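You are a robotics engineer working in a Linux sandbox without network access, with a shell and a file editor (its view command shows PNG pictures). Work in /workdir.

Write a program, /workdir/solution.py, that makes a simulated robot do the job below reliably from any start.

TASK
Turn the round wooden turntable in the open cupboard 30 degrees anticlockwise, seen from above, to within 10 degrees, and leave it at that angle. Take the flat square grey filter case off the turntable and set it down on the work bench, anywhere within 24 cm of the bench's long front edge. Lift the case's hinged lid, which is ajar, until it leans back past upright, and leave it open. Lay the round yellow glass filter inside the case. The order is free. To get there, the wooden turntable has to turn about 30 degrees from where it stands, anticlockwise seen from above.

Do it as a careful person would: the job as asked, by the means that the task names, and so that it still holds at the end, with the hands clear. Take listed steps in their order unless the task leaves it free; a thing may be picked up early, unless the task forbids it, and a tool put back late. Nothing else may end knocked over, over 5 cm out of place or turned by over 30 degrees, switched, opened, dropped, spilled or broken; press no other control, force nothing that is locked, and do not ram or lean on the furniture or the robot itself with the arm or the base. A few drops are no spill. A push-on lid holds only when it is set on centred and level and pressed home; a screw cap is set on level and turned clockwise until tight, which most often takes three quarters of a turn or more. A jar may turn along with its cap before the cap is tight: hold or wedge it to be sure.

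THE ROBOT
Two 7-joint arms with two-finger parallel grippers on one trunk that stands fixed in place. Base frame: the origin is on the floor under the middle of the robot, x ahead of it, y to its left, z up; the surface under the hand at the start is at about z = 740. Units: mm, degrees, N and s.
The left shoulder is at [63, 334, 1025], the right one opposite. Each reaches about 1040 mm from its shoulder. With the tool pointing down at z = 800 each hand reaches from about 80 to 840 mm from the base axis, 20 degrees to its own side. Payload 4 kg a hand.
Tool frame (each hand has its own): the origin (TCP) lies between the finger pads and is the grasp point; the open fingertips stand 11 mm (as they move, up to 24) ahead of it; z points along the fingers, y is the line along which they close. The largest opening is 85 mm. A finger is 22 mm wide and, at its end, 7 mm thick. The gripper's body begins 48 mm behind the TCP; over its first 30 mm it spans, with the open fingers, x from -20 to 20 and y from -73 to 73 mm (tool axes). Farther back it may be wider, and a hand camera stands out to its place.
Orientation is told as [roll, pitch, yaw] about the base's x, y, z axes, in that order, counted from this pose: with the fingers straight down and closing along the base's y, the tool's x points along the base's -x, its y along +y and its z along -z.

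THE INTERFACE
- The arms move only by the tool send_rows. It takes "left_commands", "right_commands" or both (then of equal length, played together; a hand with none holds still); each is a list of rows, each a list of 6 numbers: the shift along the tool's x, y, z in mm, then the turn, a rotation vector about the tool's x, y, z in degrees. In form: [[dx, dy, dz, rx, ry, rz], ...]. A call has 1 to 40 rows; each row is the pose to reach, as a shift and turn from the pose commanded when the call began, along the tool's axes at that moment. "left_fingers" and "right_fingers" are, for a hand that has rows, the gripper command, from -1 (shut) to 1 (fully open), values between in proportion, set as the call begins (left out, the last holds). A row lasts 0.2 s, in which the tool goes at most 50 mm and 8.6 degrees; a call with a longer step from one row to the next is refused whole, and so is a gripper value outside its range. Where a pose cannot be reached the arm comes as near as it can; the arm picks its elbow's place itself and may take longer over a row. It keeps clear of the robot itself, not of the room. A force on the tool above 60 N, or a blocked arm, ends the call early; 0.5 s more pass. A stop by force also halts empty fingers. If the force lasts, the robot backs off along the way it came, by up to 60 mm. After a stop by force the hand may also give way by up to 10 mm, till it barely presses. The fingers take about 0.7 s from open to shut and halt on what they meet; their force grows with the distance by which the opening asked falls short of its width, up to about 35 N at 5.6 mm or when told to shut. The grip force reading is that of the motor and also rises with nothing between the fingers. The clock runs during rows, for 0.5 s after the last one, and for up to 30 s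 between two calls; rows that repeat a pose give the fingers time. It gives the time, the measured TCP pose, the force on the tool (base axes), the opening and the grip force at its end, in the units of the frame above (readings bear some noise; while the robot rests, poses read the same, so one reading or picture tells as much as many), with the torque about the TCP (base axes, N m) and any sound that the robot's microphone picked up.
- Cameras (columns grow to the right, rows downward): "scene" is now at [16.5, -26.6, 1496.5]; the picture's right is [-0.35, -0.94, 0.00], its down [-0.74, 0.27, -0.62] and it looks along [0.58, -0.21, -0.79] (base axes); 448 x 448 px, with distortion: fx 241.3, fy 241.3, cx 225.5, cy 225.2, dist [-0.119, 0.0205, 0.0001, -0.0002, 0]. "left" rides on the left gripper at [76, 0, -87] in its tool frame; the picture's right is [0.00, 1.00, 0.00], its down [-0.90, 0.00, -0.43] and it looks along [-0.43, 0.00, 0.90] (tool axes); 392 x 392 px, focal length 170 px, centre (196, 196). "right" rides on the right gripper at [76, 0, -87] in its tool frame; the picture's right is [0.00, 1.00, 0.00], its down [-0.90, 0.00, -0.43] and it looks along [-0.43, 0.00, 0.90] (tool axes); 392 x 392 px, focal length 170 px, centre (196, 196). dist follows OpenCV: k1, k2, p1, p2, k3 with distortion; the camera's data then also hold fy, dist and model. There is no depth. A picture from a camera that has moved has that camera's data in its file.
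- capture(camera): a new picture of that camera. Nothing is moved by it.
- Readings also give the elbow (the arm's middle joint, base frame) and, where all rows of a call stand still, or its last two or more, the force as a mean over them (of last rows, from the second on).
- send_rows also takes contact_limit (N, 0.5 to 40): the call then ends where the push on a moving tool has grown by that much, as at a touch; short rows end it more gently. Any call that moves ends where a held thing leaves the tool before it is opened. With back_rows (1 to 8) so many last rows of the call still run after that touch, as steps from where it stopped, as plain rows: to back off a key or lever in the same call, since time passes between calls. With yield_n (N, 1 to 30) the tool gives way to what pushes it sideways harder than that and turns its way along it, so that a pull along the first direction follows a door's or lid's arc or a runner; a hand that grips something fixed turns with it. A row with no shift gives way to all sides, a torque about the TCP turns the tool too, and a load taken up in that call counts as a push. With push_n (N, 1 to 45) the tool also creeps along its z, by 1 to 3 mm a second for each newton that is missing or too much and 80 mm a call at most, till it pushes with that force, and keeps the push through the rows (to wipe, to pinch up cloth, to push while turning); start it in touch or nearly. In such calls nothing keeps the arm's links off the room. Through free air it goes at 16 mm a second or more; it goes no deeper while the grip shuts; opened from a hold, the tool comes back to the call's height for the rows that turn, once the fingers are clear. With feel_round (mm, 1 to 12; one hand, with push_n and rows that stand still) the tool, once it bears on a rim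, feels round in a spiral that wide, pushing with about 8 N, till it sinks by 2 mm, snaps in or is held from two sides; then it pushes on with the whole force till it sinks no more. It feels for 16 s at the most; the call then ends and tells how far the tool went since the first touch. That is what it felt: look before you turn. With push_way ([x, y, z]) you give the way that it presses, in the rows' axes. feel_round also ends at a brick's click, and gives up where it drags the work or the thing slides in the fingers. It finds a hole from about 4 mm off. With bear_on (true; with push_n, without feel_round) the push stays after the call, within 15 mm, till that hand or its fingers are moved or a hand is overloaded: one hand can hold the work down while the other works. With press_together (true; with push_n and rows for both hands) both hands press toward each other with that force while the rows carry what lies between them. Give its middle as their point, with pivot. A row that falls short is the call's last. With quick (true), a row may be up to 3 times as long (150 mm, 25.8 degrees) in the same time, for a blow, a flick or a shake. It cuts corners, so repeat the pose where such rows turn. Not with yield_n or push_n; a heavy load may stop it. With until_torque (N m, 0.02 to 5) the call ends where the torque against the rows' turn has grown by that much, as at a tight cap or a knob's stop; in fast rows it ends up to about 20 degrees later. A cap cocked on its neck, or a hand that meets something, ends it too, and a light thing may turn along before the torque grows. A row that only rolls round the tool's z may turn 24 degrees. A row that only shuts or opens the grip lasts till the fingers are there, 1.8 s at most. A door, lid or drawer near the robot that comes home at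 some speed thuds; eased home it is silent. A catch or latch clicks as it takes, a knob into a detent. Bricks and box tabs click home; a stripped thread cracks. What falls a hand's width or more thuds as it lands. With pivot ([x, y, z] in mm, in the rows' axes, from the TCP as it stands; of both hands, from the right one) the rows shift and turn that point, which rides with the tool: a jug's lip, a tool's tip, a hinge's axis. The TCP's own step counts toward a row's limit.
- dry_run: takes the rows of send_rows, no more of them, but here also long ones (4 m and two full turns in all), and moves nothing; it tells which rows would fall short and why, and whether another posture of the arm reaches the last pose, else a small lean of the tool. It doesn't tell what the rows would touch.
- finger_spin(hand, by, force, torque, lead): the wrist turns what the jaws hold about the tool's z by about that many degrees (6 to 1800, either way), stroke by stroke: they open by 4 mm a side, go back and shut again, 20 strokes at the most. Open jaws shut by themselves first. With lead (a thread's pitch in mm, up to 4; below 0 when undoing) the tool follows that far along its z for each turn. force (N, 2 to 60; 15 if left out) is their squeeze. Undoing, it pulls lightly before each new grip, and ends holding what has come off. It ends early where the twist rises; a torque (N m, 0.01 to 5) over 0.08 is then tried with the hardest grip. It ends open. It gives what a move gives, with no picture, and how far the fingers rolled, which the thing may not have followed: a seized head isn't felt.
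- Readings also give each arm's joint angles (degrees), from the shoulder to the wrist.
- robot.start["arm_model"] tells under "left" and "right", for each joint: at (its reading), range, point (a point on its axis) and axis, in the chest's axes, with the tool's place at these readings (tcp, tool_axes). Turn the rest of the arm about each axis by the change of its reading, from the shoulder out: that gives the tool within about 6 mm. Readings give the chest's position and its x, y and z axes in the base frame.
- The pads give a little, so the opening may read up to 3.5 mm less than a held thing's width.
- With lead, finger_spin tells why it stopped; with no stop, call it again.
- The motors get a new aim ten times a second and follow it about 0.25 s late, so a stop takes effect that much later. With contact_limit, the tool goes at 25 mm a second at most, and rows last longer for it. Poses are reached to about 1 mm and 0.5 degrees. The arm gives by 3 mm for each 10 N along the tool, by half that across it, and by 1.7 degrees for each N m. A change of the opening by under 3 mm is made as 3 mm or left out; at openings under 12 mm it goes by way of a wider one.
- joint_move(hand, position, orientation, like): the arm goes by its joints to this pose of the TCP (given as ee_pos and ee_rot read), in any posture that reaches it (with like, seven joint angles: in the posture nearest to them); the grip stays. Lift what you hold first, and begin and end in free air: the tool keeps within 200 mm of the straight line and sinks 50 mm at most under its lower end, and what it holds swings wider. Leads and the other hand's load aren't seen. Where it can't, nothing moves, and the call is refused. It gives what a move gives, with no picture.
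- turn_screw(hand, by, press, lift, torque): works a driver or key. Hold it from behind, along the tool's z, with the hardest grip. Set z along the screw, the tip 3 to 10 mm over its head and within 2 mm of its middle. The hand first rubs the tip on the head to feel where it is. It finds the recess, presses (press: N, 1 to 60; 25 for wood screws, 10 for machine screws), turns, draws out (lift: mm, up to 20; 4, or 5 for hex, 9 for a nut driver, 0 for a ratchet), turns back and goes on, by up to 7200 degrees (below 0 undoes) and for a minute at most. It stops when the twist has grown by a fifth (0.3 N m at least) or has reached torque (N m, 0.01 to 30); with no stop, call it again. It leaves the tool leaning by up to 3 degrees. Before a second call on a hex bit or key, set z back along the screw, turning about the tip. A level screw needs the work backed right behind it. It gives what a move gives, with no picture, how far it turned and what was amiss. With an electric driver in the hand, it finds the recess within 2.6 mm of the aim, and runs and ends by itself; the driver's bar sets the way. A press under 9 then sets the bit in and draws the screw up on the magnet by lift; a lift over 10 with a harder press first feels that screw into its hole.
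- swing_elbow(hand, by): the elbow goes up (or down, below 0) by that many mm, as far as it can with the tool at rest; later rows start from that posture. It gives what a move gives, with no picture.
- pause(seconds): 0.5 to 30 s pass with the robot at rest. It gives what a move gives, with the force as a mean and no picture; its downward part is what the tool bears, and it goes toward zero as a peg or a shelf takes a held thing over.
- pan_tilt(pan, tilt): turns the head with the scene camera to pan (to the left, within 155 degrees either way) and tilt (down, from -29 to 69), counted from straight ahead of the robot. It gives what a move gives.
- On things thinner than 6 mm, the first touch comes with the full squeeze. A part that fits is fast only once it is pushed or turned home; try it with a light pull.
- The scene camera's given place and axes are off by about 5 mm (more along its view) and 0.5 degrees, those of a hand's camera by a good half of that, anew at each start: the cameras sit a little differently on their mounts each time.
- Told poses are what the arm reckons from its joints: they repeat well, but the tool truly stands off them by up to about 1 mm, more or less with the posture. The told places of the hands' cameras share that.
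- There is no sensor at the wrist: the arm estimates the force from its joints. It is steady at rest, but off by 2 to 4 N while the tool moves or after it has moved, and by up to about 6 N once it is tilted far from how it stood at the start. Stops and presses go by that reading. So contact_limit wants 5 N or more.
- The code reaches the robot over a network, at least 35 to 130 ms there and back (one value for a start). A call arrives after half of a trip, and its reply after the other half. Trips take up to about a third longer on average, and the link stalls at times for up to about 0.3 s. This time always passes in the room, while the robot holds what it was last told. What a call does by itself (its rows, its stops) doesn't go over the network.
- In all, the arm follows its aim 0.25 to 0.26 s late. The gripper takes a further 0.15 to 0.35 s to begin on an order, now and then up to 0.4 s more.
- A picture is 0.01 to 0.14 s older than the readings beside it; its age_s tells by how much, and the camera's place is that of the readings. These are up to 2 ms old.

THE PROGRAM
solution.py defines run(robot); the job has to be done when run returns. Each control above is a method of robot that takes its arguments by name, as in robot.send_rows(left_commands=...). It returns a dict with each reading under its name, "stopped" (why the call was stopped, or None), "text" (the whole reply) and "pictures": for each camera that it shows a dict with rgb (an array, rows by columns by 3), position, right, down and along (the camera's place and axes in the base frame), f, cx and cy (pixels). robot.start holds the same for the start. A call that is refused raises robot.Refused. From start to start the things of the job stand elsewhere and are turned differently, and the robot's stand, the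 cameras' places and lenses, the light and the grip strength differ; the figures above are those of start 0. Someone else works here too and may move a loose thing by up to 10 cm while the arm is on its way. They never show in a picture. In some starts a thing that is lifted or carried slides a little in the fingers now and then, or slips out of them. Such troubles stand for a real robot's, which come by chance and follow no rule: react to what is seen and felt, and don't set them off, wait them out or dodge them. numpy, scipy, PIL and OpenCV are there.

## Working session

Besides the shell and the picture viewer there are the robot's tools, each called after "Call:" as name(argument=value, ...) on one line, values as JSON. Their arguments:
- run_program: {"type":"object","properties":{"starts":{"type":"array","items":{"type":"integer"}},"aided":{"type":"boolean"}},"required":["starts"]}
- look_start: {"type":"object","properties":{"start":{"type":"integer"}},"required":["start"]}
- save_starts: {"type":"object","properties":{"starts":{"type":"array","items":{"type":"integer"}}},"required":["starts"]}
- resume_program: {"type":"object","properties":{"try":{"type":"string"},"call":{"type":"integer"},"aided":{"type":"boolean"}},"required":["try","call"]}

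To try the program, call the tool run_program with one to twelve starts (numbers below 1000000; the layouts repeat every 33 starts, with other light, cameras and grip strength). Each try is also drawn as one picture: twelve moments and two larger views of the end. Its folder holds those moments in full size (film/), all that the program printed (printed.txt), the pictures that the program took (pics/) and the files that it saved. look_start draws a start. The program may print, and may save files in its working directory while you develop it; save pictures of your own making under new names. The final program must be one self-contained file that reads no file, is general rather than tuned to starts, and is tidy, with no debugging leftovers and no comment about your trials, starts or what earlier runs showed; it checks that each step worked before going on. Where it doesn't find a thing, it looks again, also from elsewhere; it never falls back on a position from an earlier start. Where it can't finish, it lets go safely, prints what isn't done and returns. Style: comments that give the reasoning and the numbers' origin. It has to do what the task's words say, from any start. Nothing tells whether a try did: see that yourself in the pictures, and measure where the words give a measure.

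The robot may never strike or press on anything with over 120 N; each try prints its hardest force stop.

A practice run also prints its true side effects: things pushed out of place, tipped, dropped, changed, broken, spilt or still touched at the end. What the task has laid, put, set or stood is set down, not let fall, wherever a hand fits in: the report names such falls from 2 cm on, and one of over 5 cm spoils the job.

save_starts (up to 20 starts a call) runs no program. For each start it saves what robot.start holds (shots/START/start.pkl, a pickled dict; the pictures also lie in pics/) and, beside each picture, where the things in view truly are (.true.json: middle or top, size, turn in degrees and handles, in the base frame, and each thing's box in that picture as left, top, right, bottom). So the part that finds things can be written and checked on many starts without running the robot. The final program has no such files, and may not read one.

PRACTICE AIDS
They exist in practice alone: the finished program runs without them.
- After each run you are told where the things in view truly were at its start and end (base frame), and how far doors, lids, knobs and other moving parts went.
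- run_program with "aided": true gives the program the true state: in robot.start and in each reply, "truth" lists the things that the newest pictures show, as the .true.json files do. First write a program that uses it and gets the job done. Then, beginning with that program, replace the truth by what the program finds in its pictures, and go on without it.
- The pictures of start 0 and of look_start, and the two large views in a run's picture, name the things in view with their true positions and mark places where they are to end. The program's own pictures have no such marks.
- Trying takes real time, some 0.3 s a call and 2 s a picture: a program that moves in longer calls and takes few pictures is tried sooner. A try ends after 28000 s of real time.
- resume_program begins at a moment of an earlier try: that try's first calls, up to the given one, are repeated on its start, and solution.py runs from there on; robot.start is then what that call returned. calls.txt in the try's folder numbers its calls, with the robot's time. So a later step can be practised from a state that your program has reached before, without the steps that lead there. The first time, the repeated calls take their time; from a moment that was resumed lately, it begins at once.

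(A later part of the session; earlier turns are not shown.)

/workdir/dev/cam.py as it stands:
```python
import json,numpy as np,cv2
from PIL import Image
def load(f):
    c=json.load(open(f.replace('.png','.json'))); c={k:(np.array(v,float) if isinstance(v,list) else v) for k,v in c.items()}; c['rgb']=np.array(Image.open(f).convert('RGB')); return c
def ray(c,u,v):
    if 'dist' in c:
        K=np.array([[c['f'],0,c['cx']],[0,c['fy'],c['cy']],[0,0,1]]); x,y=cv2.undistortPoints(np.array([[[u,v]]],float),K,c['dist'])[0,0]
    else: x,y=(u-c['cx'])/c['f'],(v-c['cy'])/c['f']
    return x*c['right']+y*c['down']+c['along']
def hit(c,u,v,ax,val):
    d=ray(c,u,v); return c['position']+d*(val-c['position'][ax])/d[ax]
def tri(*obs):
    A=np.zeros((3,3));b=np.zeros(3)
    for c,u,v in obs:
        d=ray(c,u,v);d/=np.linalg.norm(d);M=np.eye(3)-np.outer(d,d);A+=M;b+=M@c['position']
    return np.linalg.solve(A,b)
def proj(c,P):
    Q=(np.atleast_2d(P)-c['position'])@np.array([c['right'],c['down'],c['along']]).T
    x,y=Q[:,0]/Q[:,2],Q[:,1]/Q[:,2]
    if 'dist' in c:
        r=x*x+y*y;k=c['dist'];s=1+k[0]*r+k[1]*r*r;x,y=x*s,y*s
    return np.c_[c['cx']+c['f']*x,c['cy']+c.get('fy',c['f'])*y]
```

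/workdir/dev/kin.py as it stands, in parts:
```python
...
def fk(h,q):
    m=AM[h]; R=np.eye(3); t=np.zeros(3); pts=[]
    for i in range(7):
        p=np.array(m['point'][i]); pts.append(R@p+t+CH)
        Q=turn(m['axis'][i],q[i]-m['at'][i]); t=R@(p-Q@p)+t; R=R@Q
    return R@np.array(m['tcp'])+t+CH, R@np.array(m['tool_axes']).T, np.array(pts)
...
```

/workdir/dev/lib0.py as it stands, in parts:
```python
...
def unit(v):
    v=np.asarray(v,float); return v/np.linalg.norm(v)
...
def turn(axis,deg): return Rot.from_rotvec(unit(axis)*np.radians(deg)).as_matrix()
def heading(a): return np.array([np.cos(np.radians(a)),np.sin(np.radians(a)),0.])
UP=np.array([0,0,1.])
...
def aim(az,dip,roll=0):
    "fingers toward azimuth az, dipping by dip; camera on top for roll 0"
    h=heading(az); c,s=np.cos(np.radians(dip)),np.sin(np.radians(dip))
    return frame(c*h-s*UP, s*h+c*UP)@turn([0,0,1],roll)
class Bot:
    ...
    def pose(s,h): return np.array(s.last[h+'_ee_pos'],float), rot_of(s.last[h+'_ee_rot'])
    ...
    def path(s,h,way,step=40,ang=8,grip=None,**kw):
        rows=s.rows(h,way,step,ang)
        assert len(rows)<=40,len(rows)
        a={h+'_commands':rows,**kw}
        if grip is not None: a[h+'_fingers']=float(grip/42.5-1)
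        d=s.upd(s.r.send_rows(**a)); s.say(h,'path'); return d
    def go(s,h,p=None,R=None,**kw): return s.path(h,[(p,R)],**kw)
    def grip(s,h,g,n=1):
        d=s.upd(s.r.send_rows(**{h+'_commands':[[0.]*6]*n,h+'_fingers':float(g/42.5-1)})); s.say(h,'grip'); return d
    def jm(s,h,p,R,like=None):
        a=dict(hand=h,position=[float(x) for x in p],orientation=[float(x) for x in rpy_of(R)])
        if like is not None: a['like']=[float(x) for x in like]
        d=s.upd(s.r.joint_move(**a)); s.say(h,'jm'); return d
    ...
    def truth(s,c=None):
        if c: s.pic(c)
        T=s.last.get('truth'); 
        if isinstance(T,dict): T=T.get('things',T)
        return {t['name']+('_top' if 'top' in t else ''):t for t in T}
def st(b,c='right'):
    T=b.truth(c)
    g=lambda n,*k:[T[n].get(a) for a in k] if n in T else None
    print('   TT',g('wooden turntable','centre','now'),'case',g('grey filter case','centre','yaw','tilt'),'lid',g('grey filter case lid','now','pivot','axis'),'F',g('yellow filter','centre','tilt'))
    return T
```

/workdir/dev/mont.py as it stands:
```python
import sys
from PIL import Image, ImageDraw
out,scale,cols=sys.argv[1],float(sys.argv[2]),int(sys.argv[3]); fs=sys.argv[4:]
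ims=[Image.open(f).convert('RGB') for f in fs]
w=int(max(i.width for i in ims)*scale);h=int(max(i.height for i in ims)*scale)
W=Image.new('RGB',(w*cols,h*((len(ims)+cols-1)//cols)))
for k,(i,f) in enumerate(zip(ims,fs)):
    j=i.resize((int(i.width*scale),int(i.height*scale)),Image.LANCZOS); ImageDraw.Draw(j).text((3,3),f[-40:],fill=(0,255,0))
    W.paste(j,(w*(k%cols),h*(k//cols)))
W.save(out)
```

View /workdir/v/a.png

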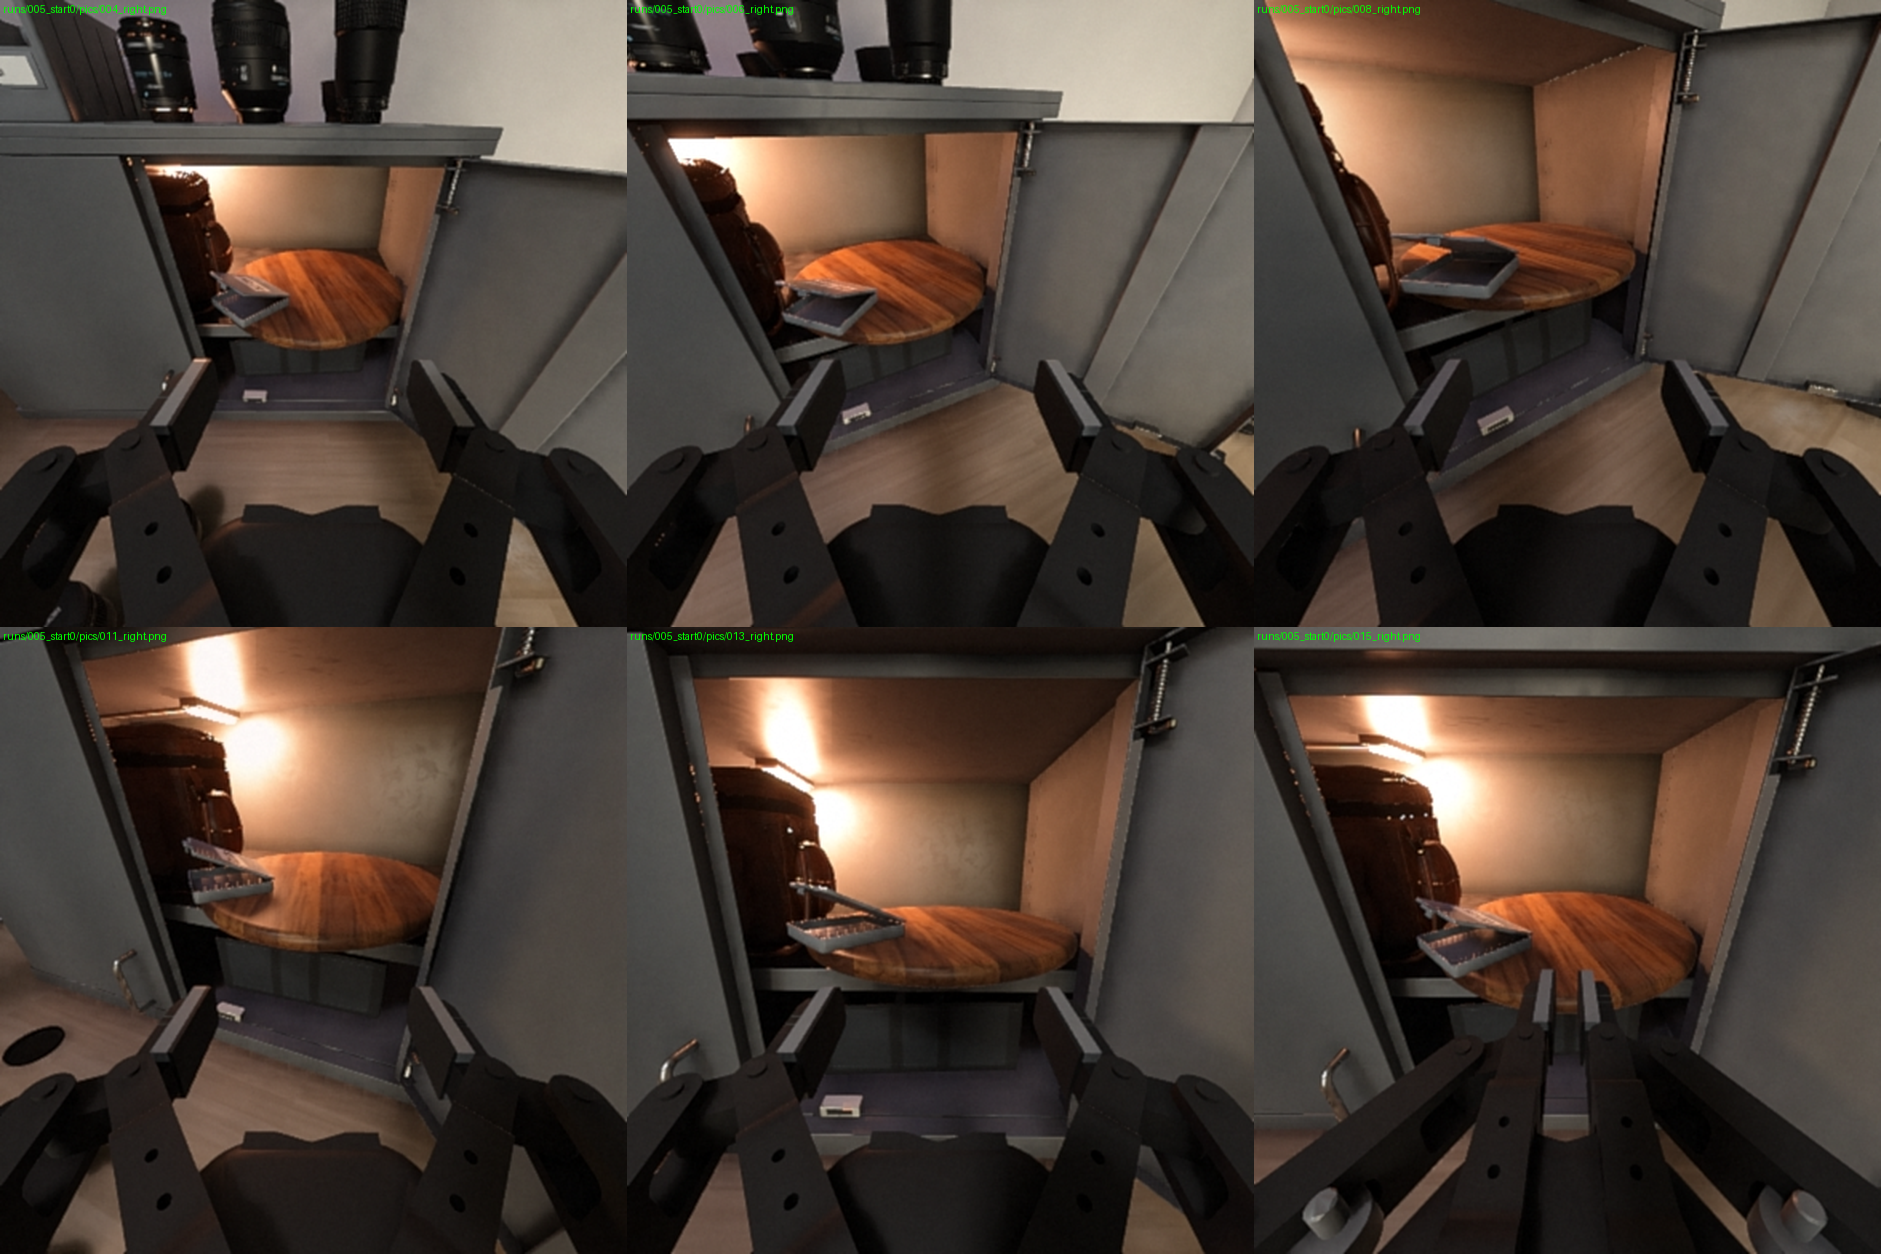

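View /workdir/v/b.png

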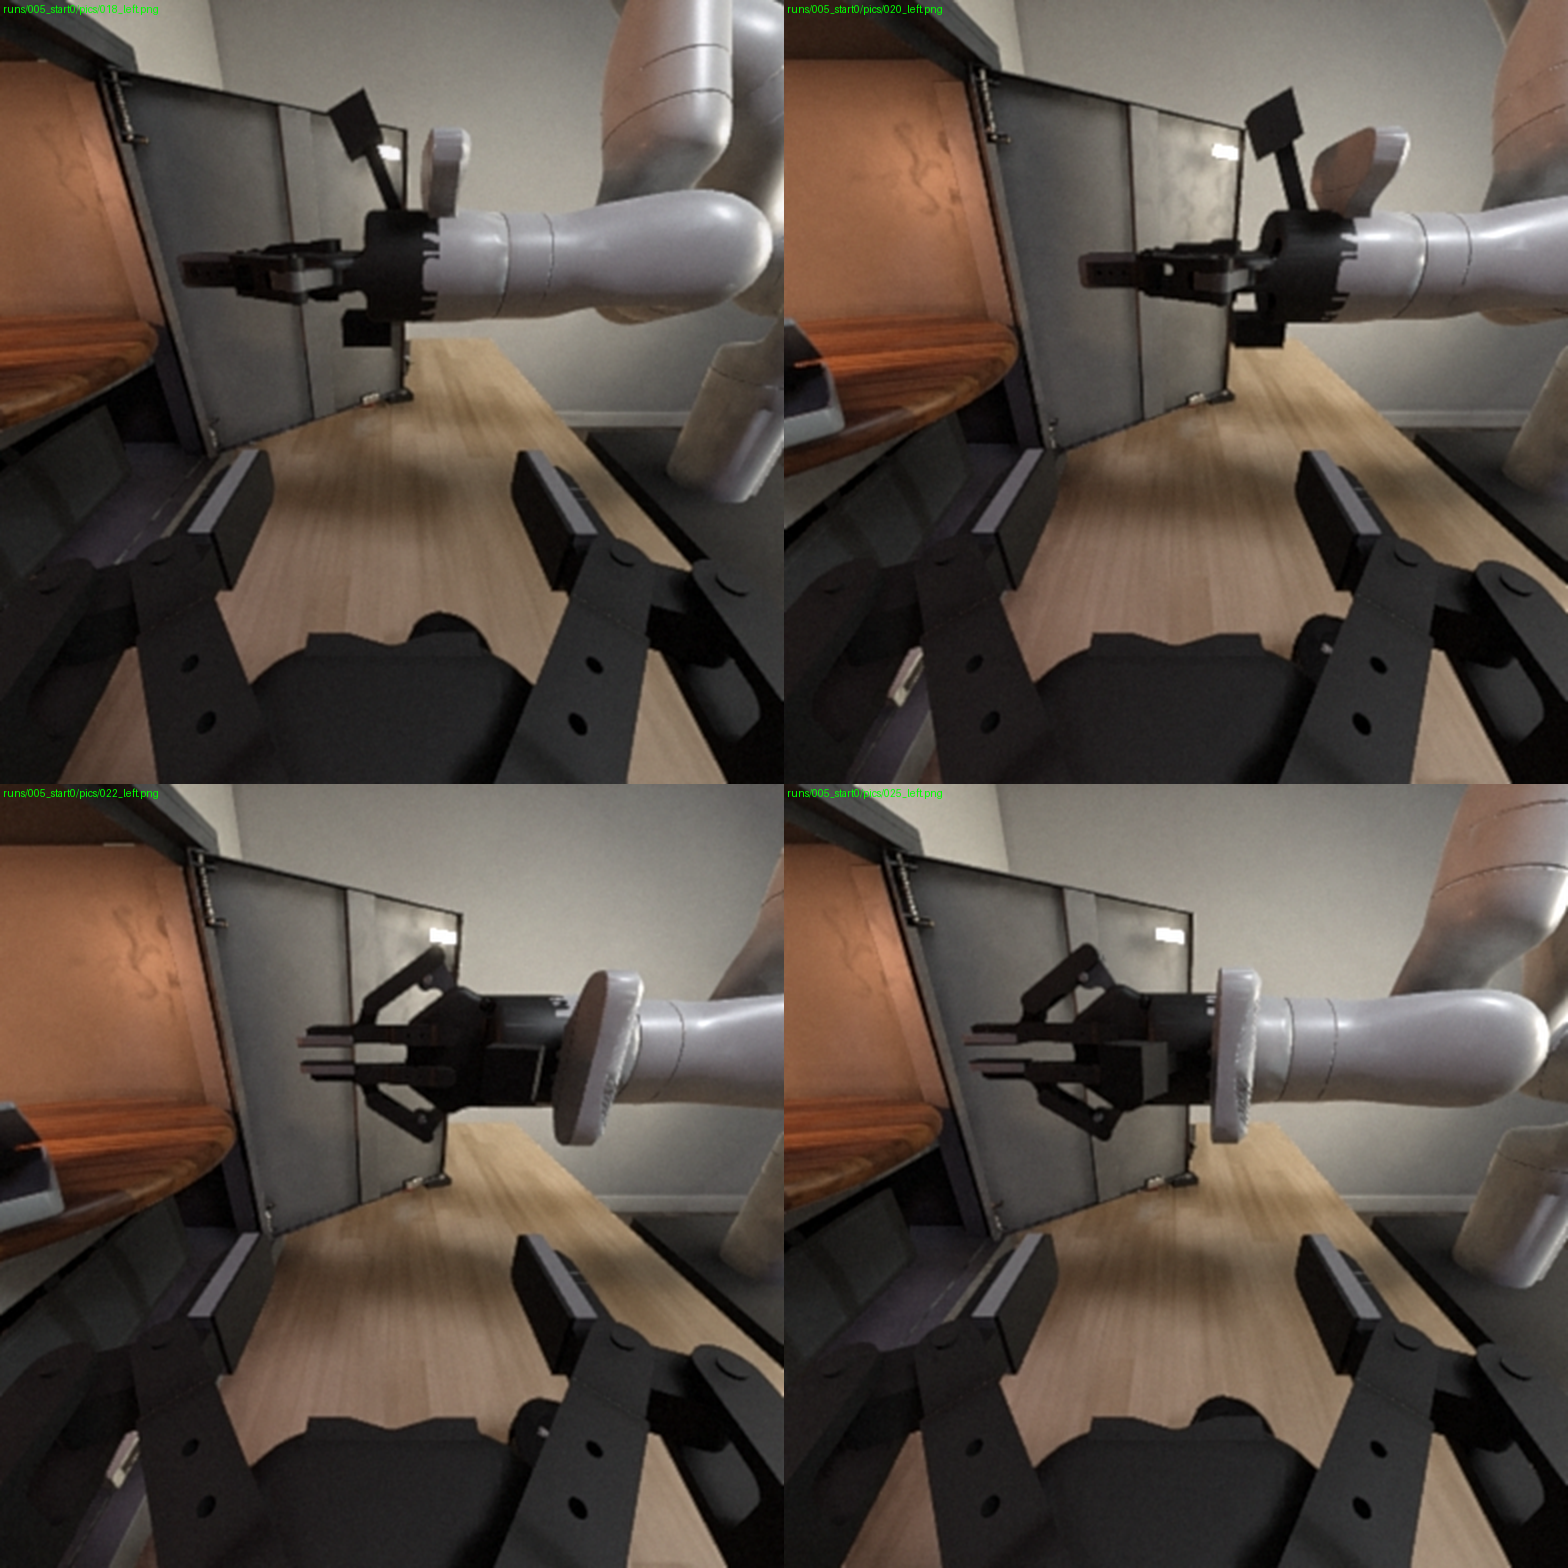

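```bash
cd /workdir/dev; python3 -c "
from cam import *
np.set_printoptions(precision=1,suppress=True)
P='../runs/005_start0/pics/'
cs=[load(P+n+'_right.png') for n in ['004','006','008','011','013','015']]
def A(u,v):
    k=int(u//627)+3*int(v//627); return (cs[k],(u%627)/1.6,(v%627)/1.6)
ls=[load(P+n+'_left.png') for n in ['018','020','022','025']]
def B(u,v):
    k=int(u//784)+2*int(v//784); return (ls[k],(u%784)/2,(v%784)/2)
print('top right corner of top',tri(A(503,128),A(1063,92),B(133,48)),tri(A(495,155),A(1058,120),B(136,72)))
print('opening top right',tri(A(445,167),A(1016,133),A(1674,48),A(1138,680),A(1782,698)))
print('opening bottom right',tri(A(388,408),A(988,374),A(1640,357),A(397,1080+0)))
print('left door top corner',tri(A(122,156),A(636,124),A(1258,674)), 'inner',tri(A(143,157),A(662,125),A(1280,674),A(688,655)))
print('top bar',hit(*A(900,678),0,775),hit(*A(900,655),0,775),hit(*A(1500,697),0,775),hit(*A(1500,650),0,750))
print('left edge',[hit(*A(u,v),0,780) for u,v in [(205,355),(185,980),(80,660),(770,1030),(1415,1070)]])
print('left edge outer',[hit(*A(u,v),0,755) for u,v in [(1254,0),(1415,395),(170,1010),(45,640)]])
print('door far top',tri(B(407,129),B(1246,129)),hit(*B(407,129),2,1205),hit(*B(400,402),2,750))
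print('back corner',tri(A(926,238),A(1539,222),A(377,251)), 'ceil',tri(A(1533,85),A(1030,783),A(1662,752)))
print('handle',tri(A(115,965),A(1326,1075),A(665,1068)))
t=np.array([640.1,-189.3,1050])
for n,u,v,y in [('tip',180,257,10),('tip',180,287,10),('cam',362,88,15),('cam',328,112,15),('cam',350,160,15),('cam',383,140,15),('box',342,311,10),('box',342,346,10),('box',392,346,10),('body',366,212,0),('body',436,320,0),('vis',432,127,35),('vis',468,130,35),('vis',424,200,0),('wrist',700,190,0),('wrist',775,245,0),('wrist',620,322,0),('knuckle',338,240,60),('pad',240,252,10)]:
    print(n,hit(*B(u,v),1,t[1]+y)-t)
for n,u,v,y in [('tip',298,1040,11),('tip',300,1067,11),('padend',354,1042,11),('back',307,1026,7),('back',360,1024,7),('kn',366,997,12),('kn',438,944,12),('kn',450,955,12),('kn',430,1143,12),('vis',1235,968,65),('vis',1228,1142,65),('cam',1142,1043,95),('cam',1142,1098,95)]:
    print(n,hit(*B(u,v),1,t[1]+y)-t)
"
```

```text
top right corner of top [ 769.1 -373.1 1233. ] [ 768.9 -372.4 1210.8]
opening top right [ 796.2 -337.6 1196.3]
opening bottom right [ 770.8 -333.4  790. ]
left door top corner [ 788.3   13.6 1205.5] inner [ 787.4   -4.  1204.9]
top bar [ 775.  -159.6 1184.8] [ 775.  -160.1 1197.8] [ 775.  -146.3 1189.7] [ 750.  -153.1 1201.7]
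left edge [array([780. ,  -9. , 916.7]), array([780. , -18.3, 848. ]), array([ 780. ,  -11.4, 1191.7]), array([780. , -18. , 898.5]), array([780. ,  -8.6, 846.9])]
left edge outer [array([ 755. ,   -0.5, 1161.4]), array([755. ,  -0.7, 918.2]), array([755. ,   0.8, 804.2]), array([ 755. ,  -12.9, 1196.3])]
door far top [ 497.8 -543.9 1206.1] [ 498.  -538.3 1205. ] [ 503.4 -565.8  750. ]
back corner [1146.8 -357.2  950. ] ceil [1165.3 -367.2 1222.6]
handle [738.7  49.6 888.2]
tip [22.4 10.   9. ]
tip [ 27.7  10.  -10.4]
cam [-103.5   15.    95.6]
cam [-84.   15.   85.1]
cam [-95.1  15.   62.6]
cam [-114.7   15.    72.2]
box [-83.9  10.  -27.2]
box [-82.2  10.  -53.4]
box [-119.8   10.   -53.4]
body [-102.6    0.    36. ]
body [-153.     0.   -36.3]
vis [-140.8   35.    73.9]
vis [-159.8   35.    72.6]
vis [-140.8    0.    42.9]
wrist [-319.6    0.    48.4]
wrist [-384.2    0.    15.5]
wrist [-292.6    0.   -38. ]
knuckle [-91.5  60.   20.7]
pad [-18.4  10.   12.1]
tip [22.6 11.  10.1]
tip [23.3 11.  -7.2]
padend [-14.6  11.    8.9]
back [16.6  7.  18.5]
back [-18.7   7.   19.7]
kn [-23.5  12.   35.4]
kn [-67.3  12.   63.3]
kn [-74.8  12.   57.8]
kn [-68.5  12.  -62.1]
vis [-148.6   65.    44.8]
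vis [-151.    65.   -43.4]
cam [-105.5   95.    13.5]
cam [-104.4   95.   -10.7]
```

```bash
cd /workdir/dev; cat > scan.py <<'E'
from kin import *
np.set_printoptions(precision=0,suppress=True,linewidth=200)
def ikp(h,p,R,seed,swivel):
    lim=np.array(AM[h]['range']); sh=fk(h,seed)[2][1]; w=p-309.5*R[:,2]; d=np.linalg.norm(w-sh); a=(w-sh)/d
    l=(d*d+420.8**2-314.4**2)/(2*d); r=np.sqrt(max(420.8**2-l*l,0)); e=sh+a*l+r*turn(a,swivel)@unit(UP-a*a[2])
    def f(q):
        x,B,P=fk(h,q); return np.r_[x-p,5*Rot.from_matrix(B.T@R).as_rotvec(degrees=True),.05*(P[3]-e),.001*(q-seed)]
    r=least_squares(f,np.clip(seed,lim[:,0]+1,lim[:,1]-1),bounds=(lim[:,0],lim[:,1]))
    return r.x,np.linalg.norm(r.fun[:6])
if __name__=='__main__':
  for sw in (0,35):
    for p,az,dip in [([790,-130,1000],-30,35),([790,-130,1000],0,35),([790,-130,1000],30,35),([660,-200,1020],0,35),([640,-220,800],0,35),([640,-220,800],30,35),([500,-220,800],30,35),([500,-220,800],60,35),([330,-150,760],90,35),([330,-150,760],110,35),([330,-150,760],135,35),([330,-200,760],100,35),([330,250,760],60,35),([330,250,760],90,35),([330,-150,800],180,90),([330,100,800],180,90),([330,100,800],90,90)]:
        q,e=ikp('right',np.array(p),aim(az,dip),np.array([0,50,-30,110,-60,-50,50.]),sw)
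        print(sw,p,az,dip,q,round(e,1),fk('right',q)[2][3])
E
python3 scan.py
```

```text
0 [790, -130, 1000] -30 35 [  33.   49.    1.   64. -119.  -54.   85.] 0.0 [ 328. -161. 1301.]
0 [790, -130, 1000] 0 35 [ 23.  38.   1.  87. -98. -18.  84.] 0.0 [ 299. -232. 1357.]
0 [790, -130, 1000] 30 35 [  9.  38.   1.  87. -84.  19.  96.] 0.0 [ 316. -296. 1357.]
0 [660, -200, 1020] 0 35 [ 22.  20.   1. 114. -64. -18.  51.] 0.0 [ 199. -281. 1419.]
0 [640, -220, 800] 0 35 [ 20.  51.   2. 126. -19. -51.  -0.] 0.0 [ 369. -226. 1291.]
0 [640, -220, 800] 30 35 [ -2.  51.   1. 123.  36. -50.  -6.] 0.0 [ 386. -346. 1290.]
0 [500, -220, 800] 30 35 [-21.  56. -21. 145.  22. -62.  28.] 11.6 [ 384. -462. 1259.]
0 [500, -220, 800] 60 35 [-18.  51.   2. 128.  80. -56.  -2.] 0.0 [ 367. -437. 1292.]
0 [330, -150, 760] 90 35 [-47.  71. -42. 134. -62.  12. 175.] 2.9 [ 328. -623. 1164.]
0 [330, -150, 760] 110 35 [-14.  58.  -6. 121. -56.  51. 175.] 0.4 [ 403. -422. 1250.]
0 [330, -150, 760] 135 35 [  1.  59.   1. 105. -40.  68. 169.] 0.0 [ 422. -330. 1239.]
0 [330, -200, 760] 100 35 [-31.  59. -13. 126. -53.  44. 175.] 0.7 [ 365. -520. 1244.]
0 [330, 250, 760] 60 35 [ 69.  58.   1. 116.  -8. -49.  -0.] 0.0 [ 191.   -0. 1250.]
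0 [330, 250, 760] 90 35 [ 51.  58.   1. 110.  47. -47. -12.] 0.0 [ 289.  -54. 1245.]
0 [330, -150, 800] 180 90 [  30.   28.   -4.  128. -175.  -24.  -39.] 0.1 [ 233. -235. 1396.]
0 [330, 100, 800] 180 90 [  55.   43.   -5.   92. -175.  -45.  -62.] 0.1 [ 231.  -99. 1332.]
0 [330, 100, 800] 90 90 [  31.   54.  -49.   91. -133.  -57.  175.] 1.3 [ 355. -165. 1276.]
35 [790, -130, 1000] -30 35 [ 15.  55. -41.  63. -88. -75.  79.] 0.0 [ 394. -248. 1267.]
35 [790, -130, 1000] 0 35 [ -3.  47. -48.  86. -77. -45.  86.] 0.0 [ 365. -356. 1313.]
35 [790, -130, 1000] 30 35 [-18.  47. -48.  86.  72.  11. -38.] 0.0 [ 348. -433. 1314.]
35 [660, -200, 1020] 0 35 [-23.  36. -63. 113. -70. -49.  73.] 0.0 [ 280. -431. 1369.]
35 [640, -220, 800] 0 35 [ -9.  60. -39. 125. -31. -66.  36.] 0.0 [ 418. -396. 1236.]
35 [640, -220, 800] 30 35 [-30.  61. -39. 122.  10. -36.  40.] 0.0 [ 371. -520. 1235.]
35 [500, -220, 800] 30 35 [-38.  67. -45. 145.   5. -58.  56.] 9.2 [ 362. -571. 1191.]
35 [500, -220, 800] 60 35 [-47.  60. -39. 127.  78. -22.   9.] 0.0 [ 301. -603. 1236.]
35 [330, -150, 760] 90 35 [-48.  73. -43. 135. -61.  10. 175.] 0.7 [ 324. -631. 1155.]
35 [330, -150, 760] 110 35 [-35.  66. -36. 120. -25.  33. 144.] 0.0 [ 369. -557. 1198.]
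35 [330, -150, 760] 135 35 [-23.  67. -36. 104.  -7.  55. 136.] 0.0 [ 413. -491. 1189.]
35 [330, -200, 760] 100 35 [-47.  66. -36. 125. -26.  29. 148.] 0.0 [ 316. -616. 1198.]
35 [330, 250, 760] 60 35 [ 43.  66. -36. 116. -21. -58.  40.] 0.0 [ 346.  -74. 1197.]
35 [330, 250, 760] 90 35 [ 26.  67. -36. 109.  26. -27.  32.] 0.0 [ 409. -167. 1194.]
35 [330, -150, 800] 180 90 [  -5.   42.  -55.  127. -124.  -41.  -90.] 0.0 [ 335. -362. 1342.]
35 [330, 100, 800] 180 90 [  32.   52.  -45.   91. -137.  -55.  -92.] 0.0 [ 342. -159. 1287.]
35 [330, 100, 800] 90 90 [  30.   54.  -50.   91. -133.  -58.  175.] 0.2 [ 357. -167. 1274.]
```

```bash
cd /workdir; cat > dev/e4.py <<'E'
def case_of(T):
    c=np.array(T['grey filter case_top']['top'])-3*UP; return c,T['grey filter case']['yaw']-90
def run(robot):
    b=Bot(robot); T=b.truth()
    C=np.array(T['wooden turntable']['centre']); E0=np.array(T['bench front strip_top']['top']); F=np.array(T['yellow filter']['centre'])
    b.go('left',[300,380,1200])
    b.jm('right',C+heading(175)*230,aim(-15,0,-90),like=[20,60,-20,110,-45,-90,110])
    b.go('right',C+heading(175)*163,grip=45,step=20)
    b.grip('right',0)
    b.path('right',[(C+heading(175+a)*163,aim(-15+a,0,-90)) for a in range(2,31,2)])
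    b.grip('right',45)
    p,R=b.pose('right'); b.go('right',p-R[:,2]*80)
    b.jm('right',C+[-230,20,100],aim(0,30),like=[0,45,-45,95,-70,-50,75]); T=st(b)
    c,fr=case_of(T); dip=35
    az=min([fr+180,fr+90,fr-90],key=lambda a:abs((a+180)%360-180)); front=az==fr+180; az=(az+180)%360-180
    lat=heading(az-90) if front else heading(fr)
    Ed=c+lat*45.5-heading(az)*44+UP*14
    def at(dip,cl,depth):
        R=aim(az,dip); return Ed+R[:,0]*(11+cl)+R[:,2]*(depth-24),R
    d0=35 if front else 20
    b.go('right',*at(d0,5,-50),grip=18); st(b)
    b.go('right',*at(d0,4.5,23),step=10); st(b)
    b.go('right',*at(35,4.5,23),ang=3); st(b)
    b.grip('right',0); st(b)
    p,R=at(35,4.5,23)
    b.go('right',p+UP*20,R,step=5); st(b)
    b.go('right',C+[-290,-20,50],aim(10,35),step=20,ang=4); st(b)
    b.go('right',C+[-290,-60,-160],aim(30,35),step=20,ang=4); st(b)
    dz=p[2]-c[2]
    b.path('right',[(C+[-400,-70,-180],aim(60,35)),(E0+[50,-250,50],aim(90,35)),(E0+[0,-250,dz+15],aim(105,35))],step=20,ang=4); st(b)
    b.go('right',E0+[0,-250,dz-4],contact_limit=5,step=3); st(b)
    b.grip('right',18); st(b)
    p,R=b.pose('right'); b.go('right',p-R[:,2]*80,step=15); T=st(b)
    c,fr=case_of(T); H=c-heading(fr)*48+UP*15
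    def lid(a,r,n=0): 
        a=np.radians(a); return H+heading(fr)*(r*np.cos(a)+n*np.sin(a))+UP*(r*np.sin(a)-n*np.cos(a))
    if front:
        R=aim(fr+180,30); off=-24*R[:,2]-11*R[:,0]+R[:,1]*30
        b.go('right',lid(22,130,8)+off,R,grip=0)
        b.go('right',lid(22,80,8)+off,R,step=10); st(b)
        for a0,a1 in ((22,60),(60,90),(90,105),(105,120)):
            b.path('right',[(lid(a,80,1)+off,R) for a in range(a0+3,a1+1,3)]); st(b)
        p,R=b.pose('right'); b.go('right',p-R[:,2]*120); st(b)
E
cat dev/lib0.py dev/e4.py > solution.py
cat > dev/last.sh <<'E'
cd /workdir; D=$(ls -d runs/*|tail -${1:-1}|head -1); echo $D; cut -c1-260 $D/printed.txt; python3 dev/mont.py v/a.png 1.0 5 $(ls $D/pics/*.png | tail -n +4); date
E
```

```text
(no output)
```

Call:
run_program(starts=[0], aided=true)

```text
start 0: the program ran to its end; ended at 68 s after 44 calls; force stops 0; side effects: none; picture: runs/006_start0/film.png
truly, at the start (base frame, mm): wooden turntable middle [910.0, -190.0, 973.0], turned to -0.0 degrees (shut 0.0, open 360.0); grey filter case middle [834.0, -85.0, 990.0], turned -135.0 degrees; bench front strip top [315.0, 0.0, 740.0], turned -90.0 degrees; grey filter case lid middle [838.0, -88.0, 1020.0], turned to 24.6 degrees (shut 0.0, open 125.0); yellow filter middle [250.0, 65.0, 743.0], turned 54.0 degrees; grey filter case top [835.0, -85.0, 986.0], turned -135.0 degrees; wide-angle lens front cap middle [482.0, 68.0, 841.0], turned -70.0 degrees; wide-angle lens focus ring middle [482.0, 68.0, 804.0], turned to 0.0 degrees (shut 0.0, open 120.0); cupboard wing latch middle [540.0, -545.0, 1172.0], turned to 90.0 degrees (shut 0.0, open 90.0); wide-angle lens middle [482.0, 68.0, 792.0], turned -70.0 degrees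; ultra-wide lens front cap middle [480.0, -70.0, 799.0], turned -115.0 degrees
truly, at the end (base frame, mm): wooden turntable middle [910.0, -190.0, 973.0], turned to 31.3 degrees (shut 0.0, open 360.0); grey filter case middle [248.0, -172.0, 747.0], turned 54.0 degrees; bench front strip top [315.0, 0.0, 740.0], turned -90.0 degrees; grey filter case lid middle [227.0, -157.0, 798.0], turned to 60.4 degrees (shut 0.0, open 125.0); yellow filter middle [250.0, 65.0, 743.0], turned 54.0 degrees; grey filter case top [247.0, -172.0, 743.0], turned 54.0 degrees; ultra-wide lens front cap middle [480.0, -70.0, 799.0], turned -115.0 degrees; ultra-wide lens focus ring middle [480.0, -70.0, 787.0], turned to 0.0 degrees (shut 0.0, open 120.0); ultra-wide lens middle [480.0, -70.0, 771.0], turned -115.0 degrees; ultra-wide lens aperture ring middle [480.0, -70.0, 760.0], turned to 0.0 degrees (shut 0.0, open 51.0); rear lens cap middle [480.0, -70.0, 747.0], turned -115.0 degrees; wide-angle lens front cap middle [482.0, 68.0, 841.0], turned -70.0 degrees; reportage lens front cap middle [572.0, 0.0, 829.0], turned -82.0 degrees; wide-angle lens focus ring middle [482.0, 68.0, 804.0], turned to 0.0 degrees (shut 0.0, open 120.0); reportage lens focus ring middle [572.0, 0.0, 799.0], turned to 0.0 degrees (shut 0.0, open 120.0); wide-angle lens middle [482.0, 68.0, 792.0], turned -70.0 degrees
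truly, parts that move: wooden turntable turns from 0 (shut) to 360 (open) degrees: -0 at the start, -0 to 31.3 on the way, 31.3 at the end; grey filter case lid turns from 0 (shut) to 125 (open) degrees: 24.6 at the start, 24.5 to 60.4 on the way, 60.4 at the end; wide-angle lens focus ring turns from 0 (shut) to 120 (open) degrees: 0 at the start, 0 to 0 on the way, 0 at the end; cupboard wing latch turns from 0 (shut) to 90 (open) degrees: 90 at the start, 90 to 90 on the way, 90 at the end; reportage lens focus ring turns from 0 (shut) to 120 (open) degrees: 0 at the start, 0 to 0 on the way, 0 at the end; right cupboard door turns from 0 (shut) to 128 (open) degrees: 128 at the start, 128 to 128 on the way, 128 at the end; ultra-wide lens focus ring turns from 0 (shut) to 120 (open) degrees: 0 at the start, 0 to 0 on the way, 0 at the end; telephoto lens aperture ring turns from 0 (shut) to 51 (open) degrees: 0 at the start, 0 to 0 on the way, 0 at the end
-228.0, 747.0], 15.0, 0] lid [24.5, [249.0, -181.0, 755.0], [-0.97, -0.26, 0.0]] F [[250.0, 65.0, 743.0], 0]
path right t 55.3 p [317.4, -317.7, 798.6] r [-0.1, 60.0, -75.4] F [3.9, 0.0, -0.4] T [0.0, 0.21, 0.54] gap 0.0 27.7 q [-76.5, 82.8, -65.2, 111.7, 24.1, 61.6, 104.8] el [149.0, -737.2, 1083.1] stop None 
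path right t 57.1 p [304.9, -272.2, 780.5] r [-0.2, 60.0, -75.0] F [3.6, -2.4, -0.8] T [0.21, 0.08, 0.4] gap 0.0 28.0 q [-72.7, 84.5, -62.6, 117.5, 26.7, 52.2, 102.0] el [176.3, -732.0, 1071.0] stop None 
   TT [[910.0, -190.0, 973.0], 31.3] case [[262.0, -228.0, 747.0], 15.0, 0] lid [24.5, [249.0, -181.0, 755.0], [-0.97, -0.26, 0.0]] F [[250.0, 65.0, 743.0], 0]
path right t 60.2 p [296.5, -239.9, 824.1] r [-0.2, 60.0, -74.9] F [2.5, -0.6, -2.3] T [0.36, 0.02, 0.25] gap 0.0 28.0 q [-70.8, 79.9, -66.9, 123.3, 23.1, 47.7, 97.3] el [186.9, -722.9, 1104.0] stop None 
   TT [[910.0, -190.0, 973.0], 31.3] case [[259.0, -219.0, 747.0], 21.0, 0] lid [50.6, [242.0, -173.0, 755.0], [-0.93, -0.36, 0.0]] F [[250.0, 65.0, 743.0], 0]
path right t 63.0 p [285.7, -199.1, 837.7] r [-0.2, 60.0, -75.5] F [1.5, -2.3, -2.0] T [0.46, -0.13, 0.09] gap 0.0 28.4 q [-66.6, 78.1, -67.7, 129.0, 22.4, 39.0, 93.0] el [213.8, -710.9, 1117.1] stop None 
   TT [[910.0, -190.0, 973.0], 31.3] case [[254.0, -193.0, 747.0], 38.0, 0] lid [59.5, [224.0, -154.0, 755.0], [-0.79, -0.62, 0.0]] F [[250.0, 65.0, 743.0], 0]
path right t 64.7 p [280.4, -179.7, 835.5] r [0.6, 59.8, -74.3] F [3.2, -0.1, -0.8] T [0.16, 0.1, 0.27] gap 0.0 28.1 q [-63.5, 77.8, -67.0, 131.2, 23.2, 34.3, 91.5] el [235.0, -701.0, 1118.9] stop None 
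   TT [[910.0, -190.0, 973.0], 31.3] case [[251.0, -181.0, 747.0], 47.0, 0] lid [60.1, [215.0, -147.0, 755.0], [-0.68, -0.73, 0.0]] F [[250.0, 65.0, 743.0], 0]
path right t 66.4 p [275.0, -160.3, 826.9] r [-0.2, 60.1, -75.0] F [4.4, -0.5, -3.2] T [0.43, 0.19, 0.5] gap 0.0 27.9 q [-60.0, 78.7, -65.0, 132.8, 24.2, 29.3, 90.3] el [258.0, -691.1, 1113.1] stop None 
   TT [[910.0, -190.0, 973.0], 31.3] case [[248.0, -172.0, 747.0], 54.0, 0] lid [60.4, [208.0, -144.0, 755.0], [-0.59, -0.81, 0.0]] F [[250.0, 65.0, 743.0], 0]
path right t 67.9 p [301.6, -261.3, 886.6] r [0.0, 59.9, -74.9] F [3.7, -1.0, -3.5] T [0.48, 0.35, 0.44] gap 0.0 27.6 q [-75.1, 74.4, -75.5, 121.1, 16.9, 56.5, 95.5] el [154.0, -723.1, 1144.1] stop None 
   TT [[910.0, -190.0, 973.0], 31.3] case [[248.0, -172.0, 747.0], 54.0, 0] lid [60.4, [208.0, -144.0, 755.0], [-0.59, -0.81, 0.0]] F [[250.0, 65.0, 743.0], 0]
```

```bash
bash /workdir/dev/last.sh
```

```text
runs/006_start0
path left t 2.3 p [300.2, 380.1, 1200.0] r [-0.2, 0.0, 0.0] F [-0.6, -1.0, 0.6] T [0.18, -0.2, -0.04] gap 85.0 0.0 q [48.6, -14.8, 42.5, 86.9, 10.1, 103.9, 175.4] el [-3.0, 412.1, 1433.0] stop None 
jm right t 12.9 p [680.8, -169.6, 972.7] r [90.1, 0.0, -105.2] F [-0.5, 1.0, -0.5] T [-0.45, -0.35, -0.23] gap 85.0 0.1 q [25.0, 54.7, -16.7, 114.3, -48.2, -92.5, 108.0] el [373.0, -191.0, 1269.1] stop None 
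path right t 14.3 p [747.7, -176.1, 973.3] r [90.1, 0.0, -105.2] F [-0.1, 0.3, 0.1] T [-0.54, -0.18, -0.05] gap 45.2 0.1 q [21.4, 56.3, -14.5, 104.2, -43.8, -83.8, 112.7] el [387.1, -208.0, 1260.0] stop None 
grip right t 17.0 p [747.4, -176.2, 972.3] r [89.8, 0.0, -105.1] F [0.8, 0.6, 0.3] T [-0.61, -0.22, -0.02] gap 21.1 34.6 q [21.3, 56.2, -14.5, 104.3, -43.8, -83.6, 112.7] el [387.1, -208.0, 1260.0] stop None 
path right t 20.6 p [762.0, -257.3, 973.7] r [89.9, -0.1, -74.6] F [-0.6, 3.7, -7.4] T [-0.24, -0.19, 0.04] gap 21.1 35.3 q [-4.2, 52.7, -3.8, 114.6, 17.8, -76.8, 89.1] el [392.9, -360.1, 1280.0] stop None 
grip right t 22.8 p [762.8, -258.2, 973.6] r [90.3, -0.2, -74.9] F [1.3, 0.4, -0.3] T [-0.25, -0.35, 0.05] gap 44.9 0.0 q [-4.1, 53.1, -3.8, 114.4, 17.4, -77.4, 89.4] el [395.0, -360.0, 1278.0] stop None 
path right t 23.8 p [685.2, -279.3, 973.7] r [90.2, -0.2, -74.9] F [2.8, 0.9, -2.8] T [-0.14, -0.7, -0.13] gap 44.9 0.0 q [-7.0, 51.5, -2.0, 128.7, 20.8, -89.8, 91.8] el [386.1, -374.9, 1287.0] stop None 
jm right t 29.4 p [679.9, -170.0, 1073.0] r [0.3, 60.1, -179.8] F [-0.1, 0.3, -1.5] T [-0.31, -0.57, -0.22] gap 44.9 0.1 q [-9.0, 26.5, -46.3, 107.8, -74.0, -40.3, 70.7] el [239.8, -366.0, 1402.8] stop None 
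   TT [[910.0, -190.0, 973.0], 31.3] case [[791.0, -138.0, 990.0], -104.0, 0] lid [24.5, [838.0, -150.0, 998.0], [0.24, 0.97, 0.0]] F [[250.0, 65.0, 743.0], 0]
path right t 31.0 p [688.4, -159.2, 1052.2] r [-0.5, 54.8, 165.9] F [-0.6, -0.2, -1.2] T [-0.36, -0.36, 0.04] gap 17.6 0.0 q [1.9, 33.3, -44.7, 96.4, -89.3, -57.3, 75.5] el [288.0, -330.0, 1379.0] stop None 
   TT [[910.0, -190.0, 973.0], 31.3] case [[791.0, -138.0, 990.0], -104.0, 0] lid [24.5, [838.0, -150.0, 998.0], [0.24, 0.97, 0.0]] F [[250.0, 65.0, 743.0], 0]
path right t 33.5 p [746.0, -174.1, 1010.2] r [0.6, 55.2, 166.1] F [-0.8, 2.0, -0.8] T [-0.59, -0.34, -0.25] gap 17.6 0.1 q [2.4, 41.1, -40.2, 90.7, -83.5, -54.4, 74.9] el [334.2, -325.1, 1345.1] stop None 
   TT [[910.0, -190.0, 973.0], 31.3] case [[791.0, -138.0, 990.0], -104.0, 0] lid [24.5, [838.0, -150.0, 998.0], [0.24, 0.97, 0.0]] F [[250.0, 65.0, 743.0], 0]
path right t 34.5 p [746.3, -172.6, 1010.2] r [-0.3, 54.7, 165.9] F [0.3, -0.1, -0.9] T [-0.41, -0.29, -0.02] gap 17.6 0.0 q [1.9, 41.0, -40.6, 90.6, -83.9, -53.5, 75.5] el [333.0, -328.0, 1345.1] stop None 
   TT [[910.0, -190.0, 973.0], 31.3] case [[791.0, -137.0, 990.0], -104.0, 0] lid [24.5, [839.0, -149.0, 998.0], [0.24, 0.97, 0.0]] F [[250.0, 65.0, 743.0], 0]
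grip right t 35.8 p [746.3, -172.8, 1010.3] r [-0.3, 54.7, 165.9] F [0.5, 0.0, -0.8] T [-0.41, -0.27, -0.05] gap 2.7 29.9 q [1.9, 41.0, -40.6, 90.6, -83.9, -53.5, 75.4] el [333.0, -328.0, 1345.1] stop None 
   TT [[910.0, -190.0, 973.0], 31.3] case [[791.0, -137.0, 990.0], -104.0, 0] lid [24.5, [839.0, -149.0, 998.0], [0.24, 0.97, 0.0]] F [[250.0, 65.0, 743.0], 0]
path right t 37.3 p [746.0, -173.9, 1030.1] r [0.0, 55.1, 166.1] F [0.2, 0.8, -1.4] T [-0.47, -0.25, -0.27] gap 2.7 30.1 q [0.9, 39.8, -42.4, 89.6, -85.6, -54.5, 78.4] el [326.0, -333.0, 1351.0] stop None 
   TT [[910.0, -190.0, 973.0], 31.3] case [[791.0, -138.0, 1010.0], -104.0, 0] lid [24.5, [838.0, -150.0, 1018.0], [0.24, 0.97, 0.0]] F [[250.0, 65.0, 743.0], 0]
path right t 39.5 p [619.5, -210.1, 1022.9] r [0.1, 55.0, -169.9] F [0.7, 1.4, -2.3] T [-0.2, -0.33, -0.12] gap 2.7 30.1 q [-26.9, 23.0, -52.1, 121.6, -55.9, -25.1, 61.3] el [199.2, -409.2, 1414.0] stop None 
   TT [[910.0, -190.0, 973.0], 31.3] case [[646.0, -159.0, 1003.0], -80.0, 1] lid [24.5, [694.0, -151.0, 1011.0], [-0.17, 0.99, -0.01]] F [[250.0, 65.0, 743.0], 0]
path right t 43.1 p [620.5, -249.0, 813.7] r [0.0, 55.3, -150.4] F [0.7, 2.8, -2.0] T [-0.37, -0.33, -0.24] gap 2.7 29.9 q [-43.8, 66.5, -53.5, 125.2, -2.6, -34.5, 63.6] el [330.7, -600.8, 1198.1] stop None 
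   TT [[910.0, -190.0, 973.0], 31.3] case [[629.0, -192.0, 794.0], -60.0, 1] lid [24.5, [671.0, -168.0, 802.0], [-0.49, 0.87, 0.0]] F [[250.0, 65.0, 743.0], 0]
path right t 48.0 p [315.2, -251.5, 783.1] r [-0.3, 55.0, -75.2] F [3.1, 0.1, -2.6] T [0.39, 0.23, 0.4] gap 2.7 29.5 q [-67.9, 80.1, -63.2, 120.7, 28.0, 45.5, 96.4] el [207.1, -715.9, 1103.1] stop None 
   TT [[910.0, -190.0, 973.0], 31.3] case [[262.0, -230.0, 763.0], 15.0, 0] lid [24.5, [250.0, -183.0, 771.0], [-0.97, -0.26, 0.0]] F [[250.0, 65.0, 743.0], 0]
path right t 50.3 p [314.7, -250.1, 767.5] r [-0.3, 55.0, -75.3] F [3.1, -0.5, -0.6] T [0.13, 0.17, 0.44] gap 2.7 30.0 q [-67.3, 81.7, -61.3, 120.4, 29.5, 44.2, 97.0] el [212.1, -717.1, 1091.1] stop stopped in row 7 (right hand): the force on the tool changed 
   TT [[910.0, -190.0, 973.0], 31.3] case [[262.0, -228.0, 747.0], 15.0, 0] lid [24.5, [249.0, -181.0, 755.0], [-0.97, -0.26, 0.0]] F [[250.0, 65.0, 743.0], 0]
grip right t 51.8 p [314.7, -250.1, 767.5] r [-0.3, 55.0, -75.3] F [3.0, -0.2, -0.9] T [0.16, 0.2, 0.45] gap 17.9 0.0 q [-67.3, 81.7, -61.3, 120.4, 29.5, 44.2, 97.0] el [212.1, -717.1, 1091.1] stop None 
   TT [[910.0, -190.0, 973.0], 31.3] case [[262.0, -228.0, 747.0], 15.0, 0] lid [24.5, [249.0, -181.0, 755.0], [-0.97, -0.26, 0.0]] F [[250.0, 65.0, 743.0], 0]
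path right t 53.9 p [332.5, -313.7, 813.8] r [-0.2, 54.9, -74.8] F [3.1, 0.0, -0.7] T [0.08, 0.2, 0.23] gap 17.9 0.1 q [-73.5, 77.6, -67.3, 112.5, 23.9, 59.8, 101.4] el [168.0, -725.0, 1120.9] stop None 
   TT [[910.0, -190.0, 973.0], 31.3] case [[262.0, -228.0, 747.0], 15.0, 0] lid [24.5, [249.0, -181.0, 755.0], [-0.97, -0.26, 0.0]] F [[250.0, 65.0, 743.0], 0]
path right t 55.3 p [317.4, -317.7, 798.6] r [-0.1, 60.0, -75.4] F [3.9, 0.0, -0.4] T [0.0, 0.21, 0.54] gap 0.0 27.7 q [-76.5, 82.8, -65.2, 111.7, 24.1, 61.6, 104.8] el [149.0, -737.2, 1083.1] stop None 
path right t 57.1 p [304.9, -272.2, 780.5] r [-0.2, 60.0, -75.0] F [3.6, -2.4, -0.8] T [0.21, 0.08, 0.4] gap 0.0 28.0 q [-72.7, 84.5, -62.6, 117.5, 26.7, 52.2, 102.0] el [176.3, -732.0, 1071.0] stop None 
   TT [[910.0, -190.0, 973.0], 31.3] case [[262.0, -228.0, 747.0], 15.0, 0] lid [24.5, [249.0, -181.0, 755.0], [-0.97, -0.26, 0.0]] F [[250.0, 65.0, 743.0], 0]
path right t 60.2 p [296.5, -239.9, 824.1] r [-0.2, 60.0, -74.9] F [2.5, -0.6, -2.3] T [0.36, 0.02, 0.25] gap 0.0 28.0 q [-70.8, 79.9, -66.9, 123.3, 23.1, 47.7, 97.3] el [186.9, -722.9, 1104.0] stop None 
   TT [[910.0, -190.0, 973.0], 31.3] case [[259.0, -219.0, 747.0], 21.0, 0] lid [50.6, [242.0, -173.0, 755.0], [-0.93, -0.36, 0.0]] F [[250.0, 65.0, 743.0], 0]
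path right t 63.0 p [285.7, -199.1, 837.7] r [-0.2, 60.0, -75.5] F [1.5, -2.3, -2.0] T [0.46, -0.13, 0.09] gap 0.0 28.4 q [-66.6, 78.1, -67.7, 129.0, 22.4, 39.0, 93.0] el [213.8, -710.9, 1117.1] stop None 
   TT [[910.0, -190.0, 973.0], 31.3] case [[254.0, -193.0, 747.0], 38.0, 0] lid [59.5, [224.0, -154.0, 755.0], [-0.79, -0.62, 0.0]] F [[250.0, 65.0, 743.0], 0]
path right t 64.7 p [280.4, -179.7, 835.5] r [0.6, 59.8, -74.3] F [3.2, -0.1, -0.8] T [0.16, 0.1, 0.27] gap 0.0 28.1 q [-63.5, 77.8, -67.0, 131.2, 23.2, 34.3, 91.5] el [235.0, -701.0, 1118.9] stop None 
   TT [[910.0, -190.0, 973.0], 31.3] case [[251.0, -181.0, 747.0], 47.0, 0] lid [60.1, [215.0, -147.0, 755.0], [-0.68, -0.73, 0.0]] F [[250.0, 65.0, 743.0], 0]
path right t 66.4 p [275.0, -160.3, 826.9] r [-0.2, 60.1, -75.0] F [4.4, -0.5, -3.2] T [0.43, 0.19, 0.5] gap 0.0 27.9 q [-60.0, 78.7, -65.0, 132.8, 24.2, 29.3, 90.3] el [258.0, -691.1, 1113.1] stop None 
   TT [[910.0, -190.0, 973.0], 31.3] case [[248.0, -172.0, 747.0], 54.0, 0] lid [60.4, [208.0, -144.0, 755.0], [-0.59, -0.81, 0.0]] F [[250.0, 65.0, 743.0], 0]
path right t 67.9 p [301.6, -261.3, 886.6] r [0.0, 59.9, -74.9] F [3.7, -1.0, -3.5] T [0.48, 0.35, 0.44] gap 0.0 27.6 q [-75.1, 74.4, -75.5, 121.1, 16.9, 56.5, 95.5] el [154.0, -723.1, 1144.1] stop None 
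   TT [[910.0, -190.0, 973.0], 31.3] case [[248.0, -172.0, 747.0], 54.0, 0] lid [60.4, [208.0, -144.0, 755.0], [-0.59, -0.81, 0.0]] F [[250.0, 65.0, 743.0], 0]
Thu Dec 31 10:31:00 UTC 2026
```

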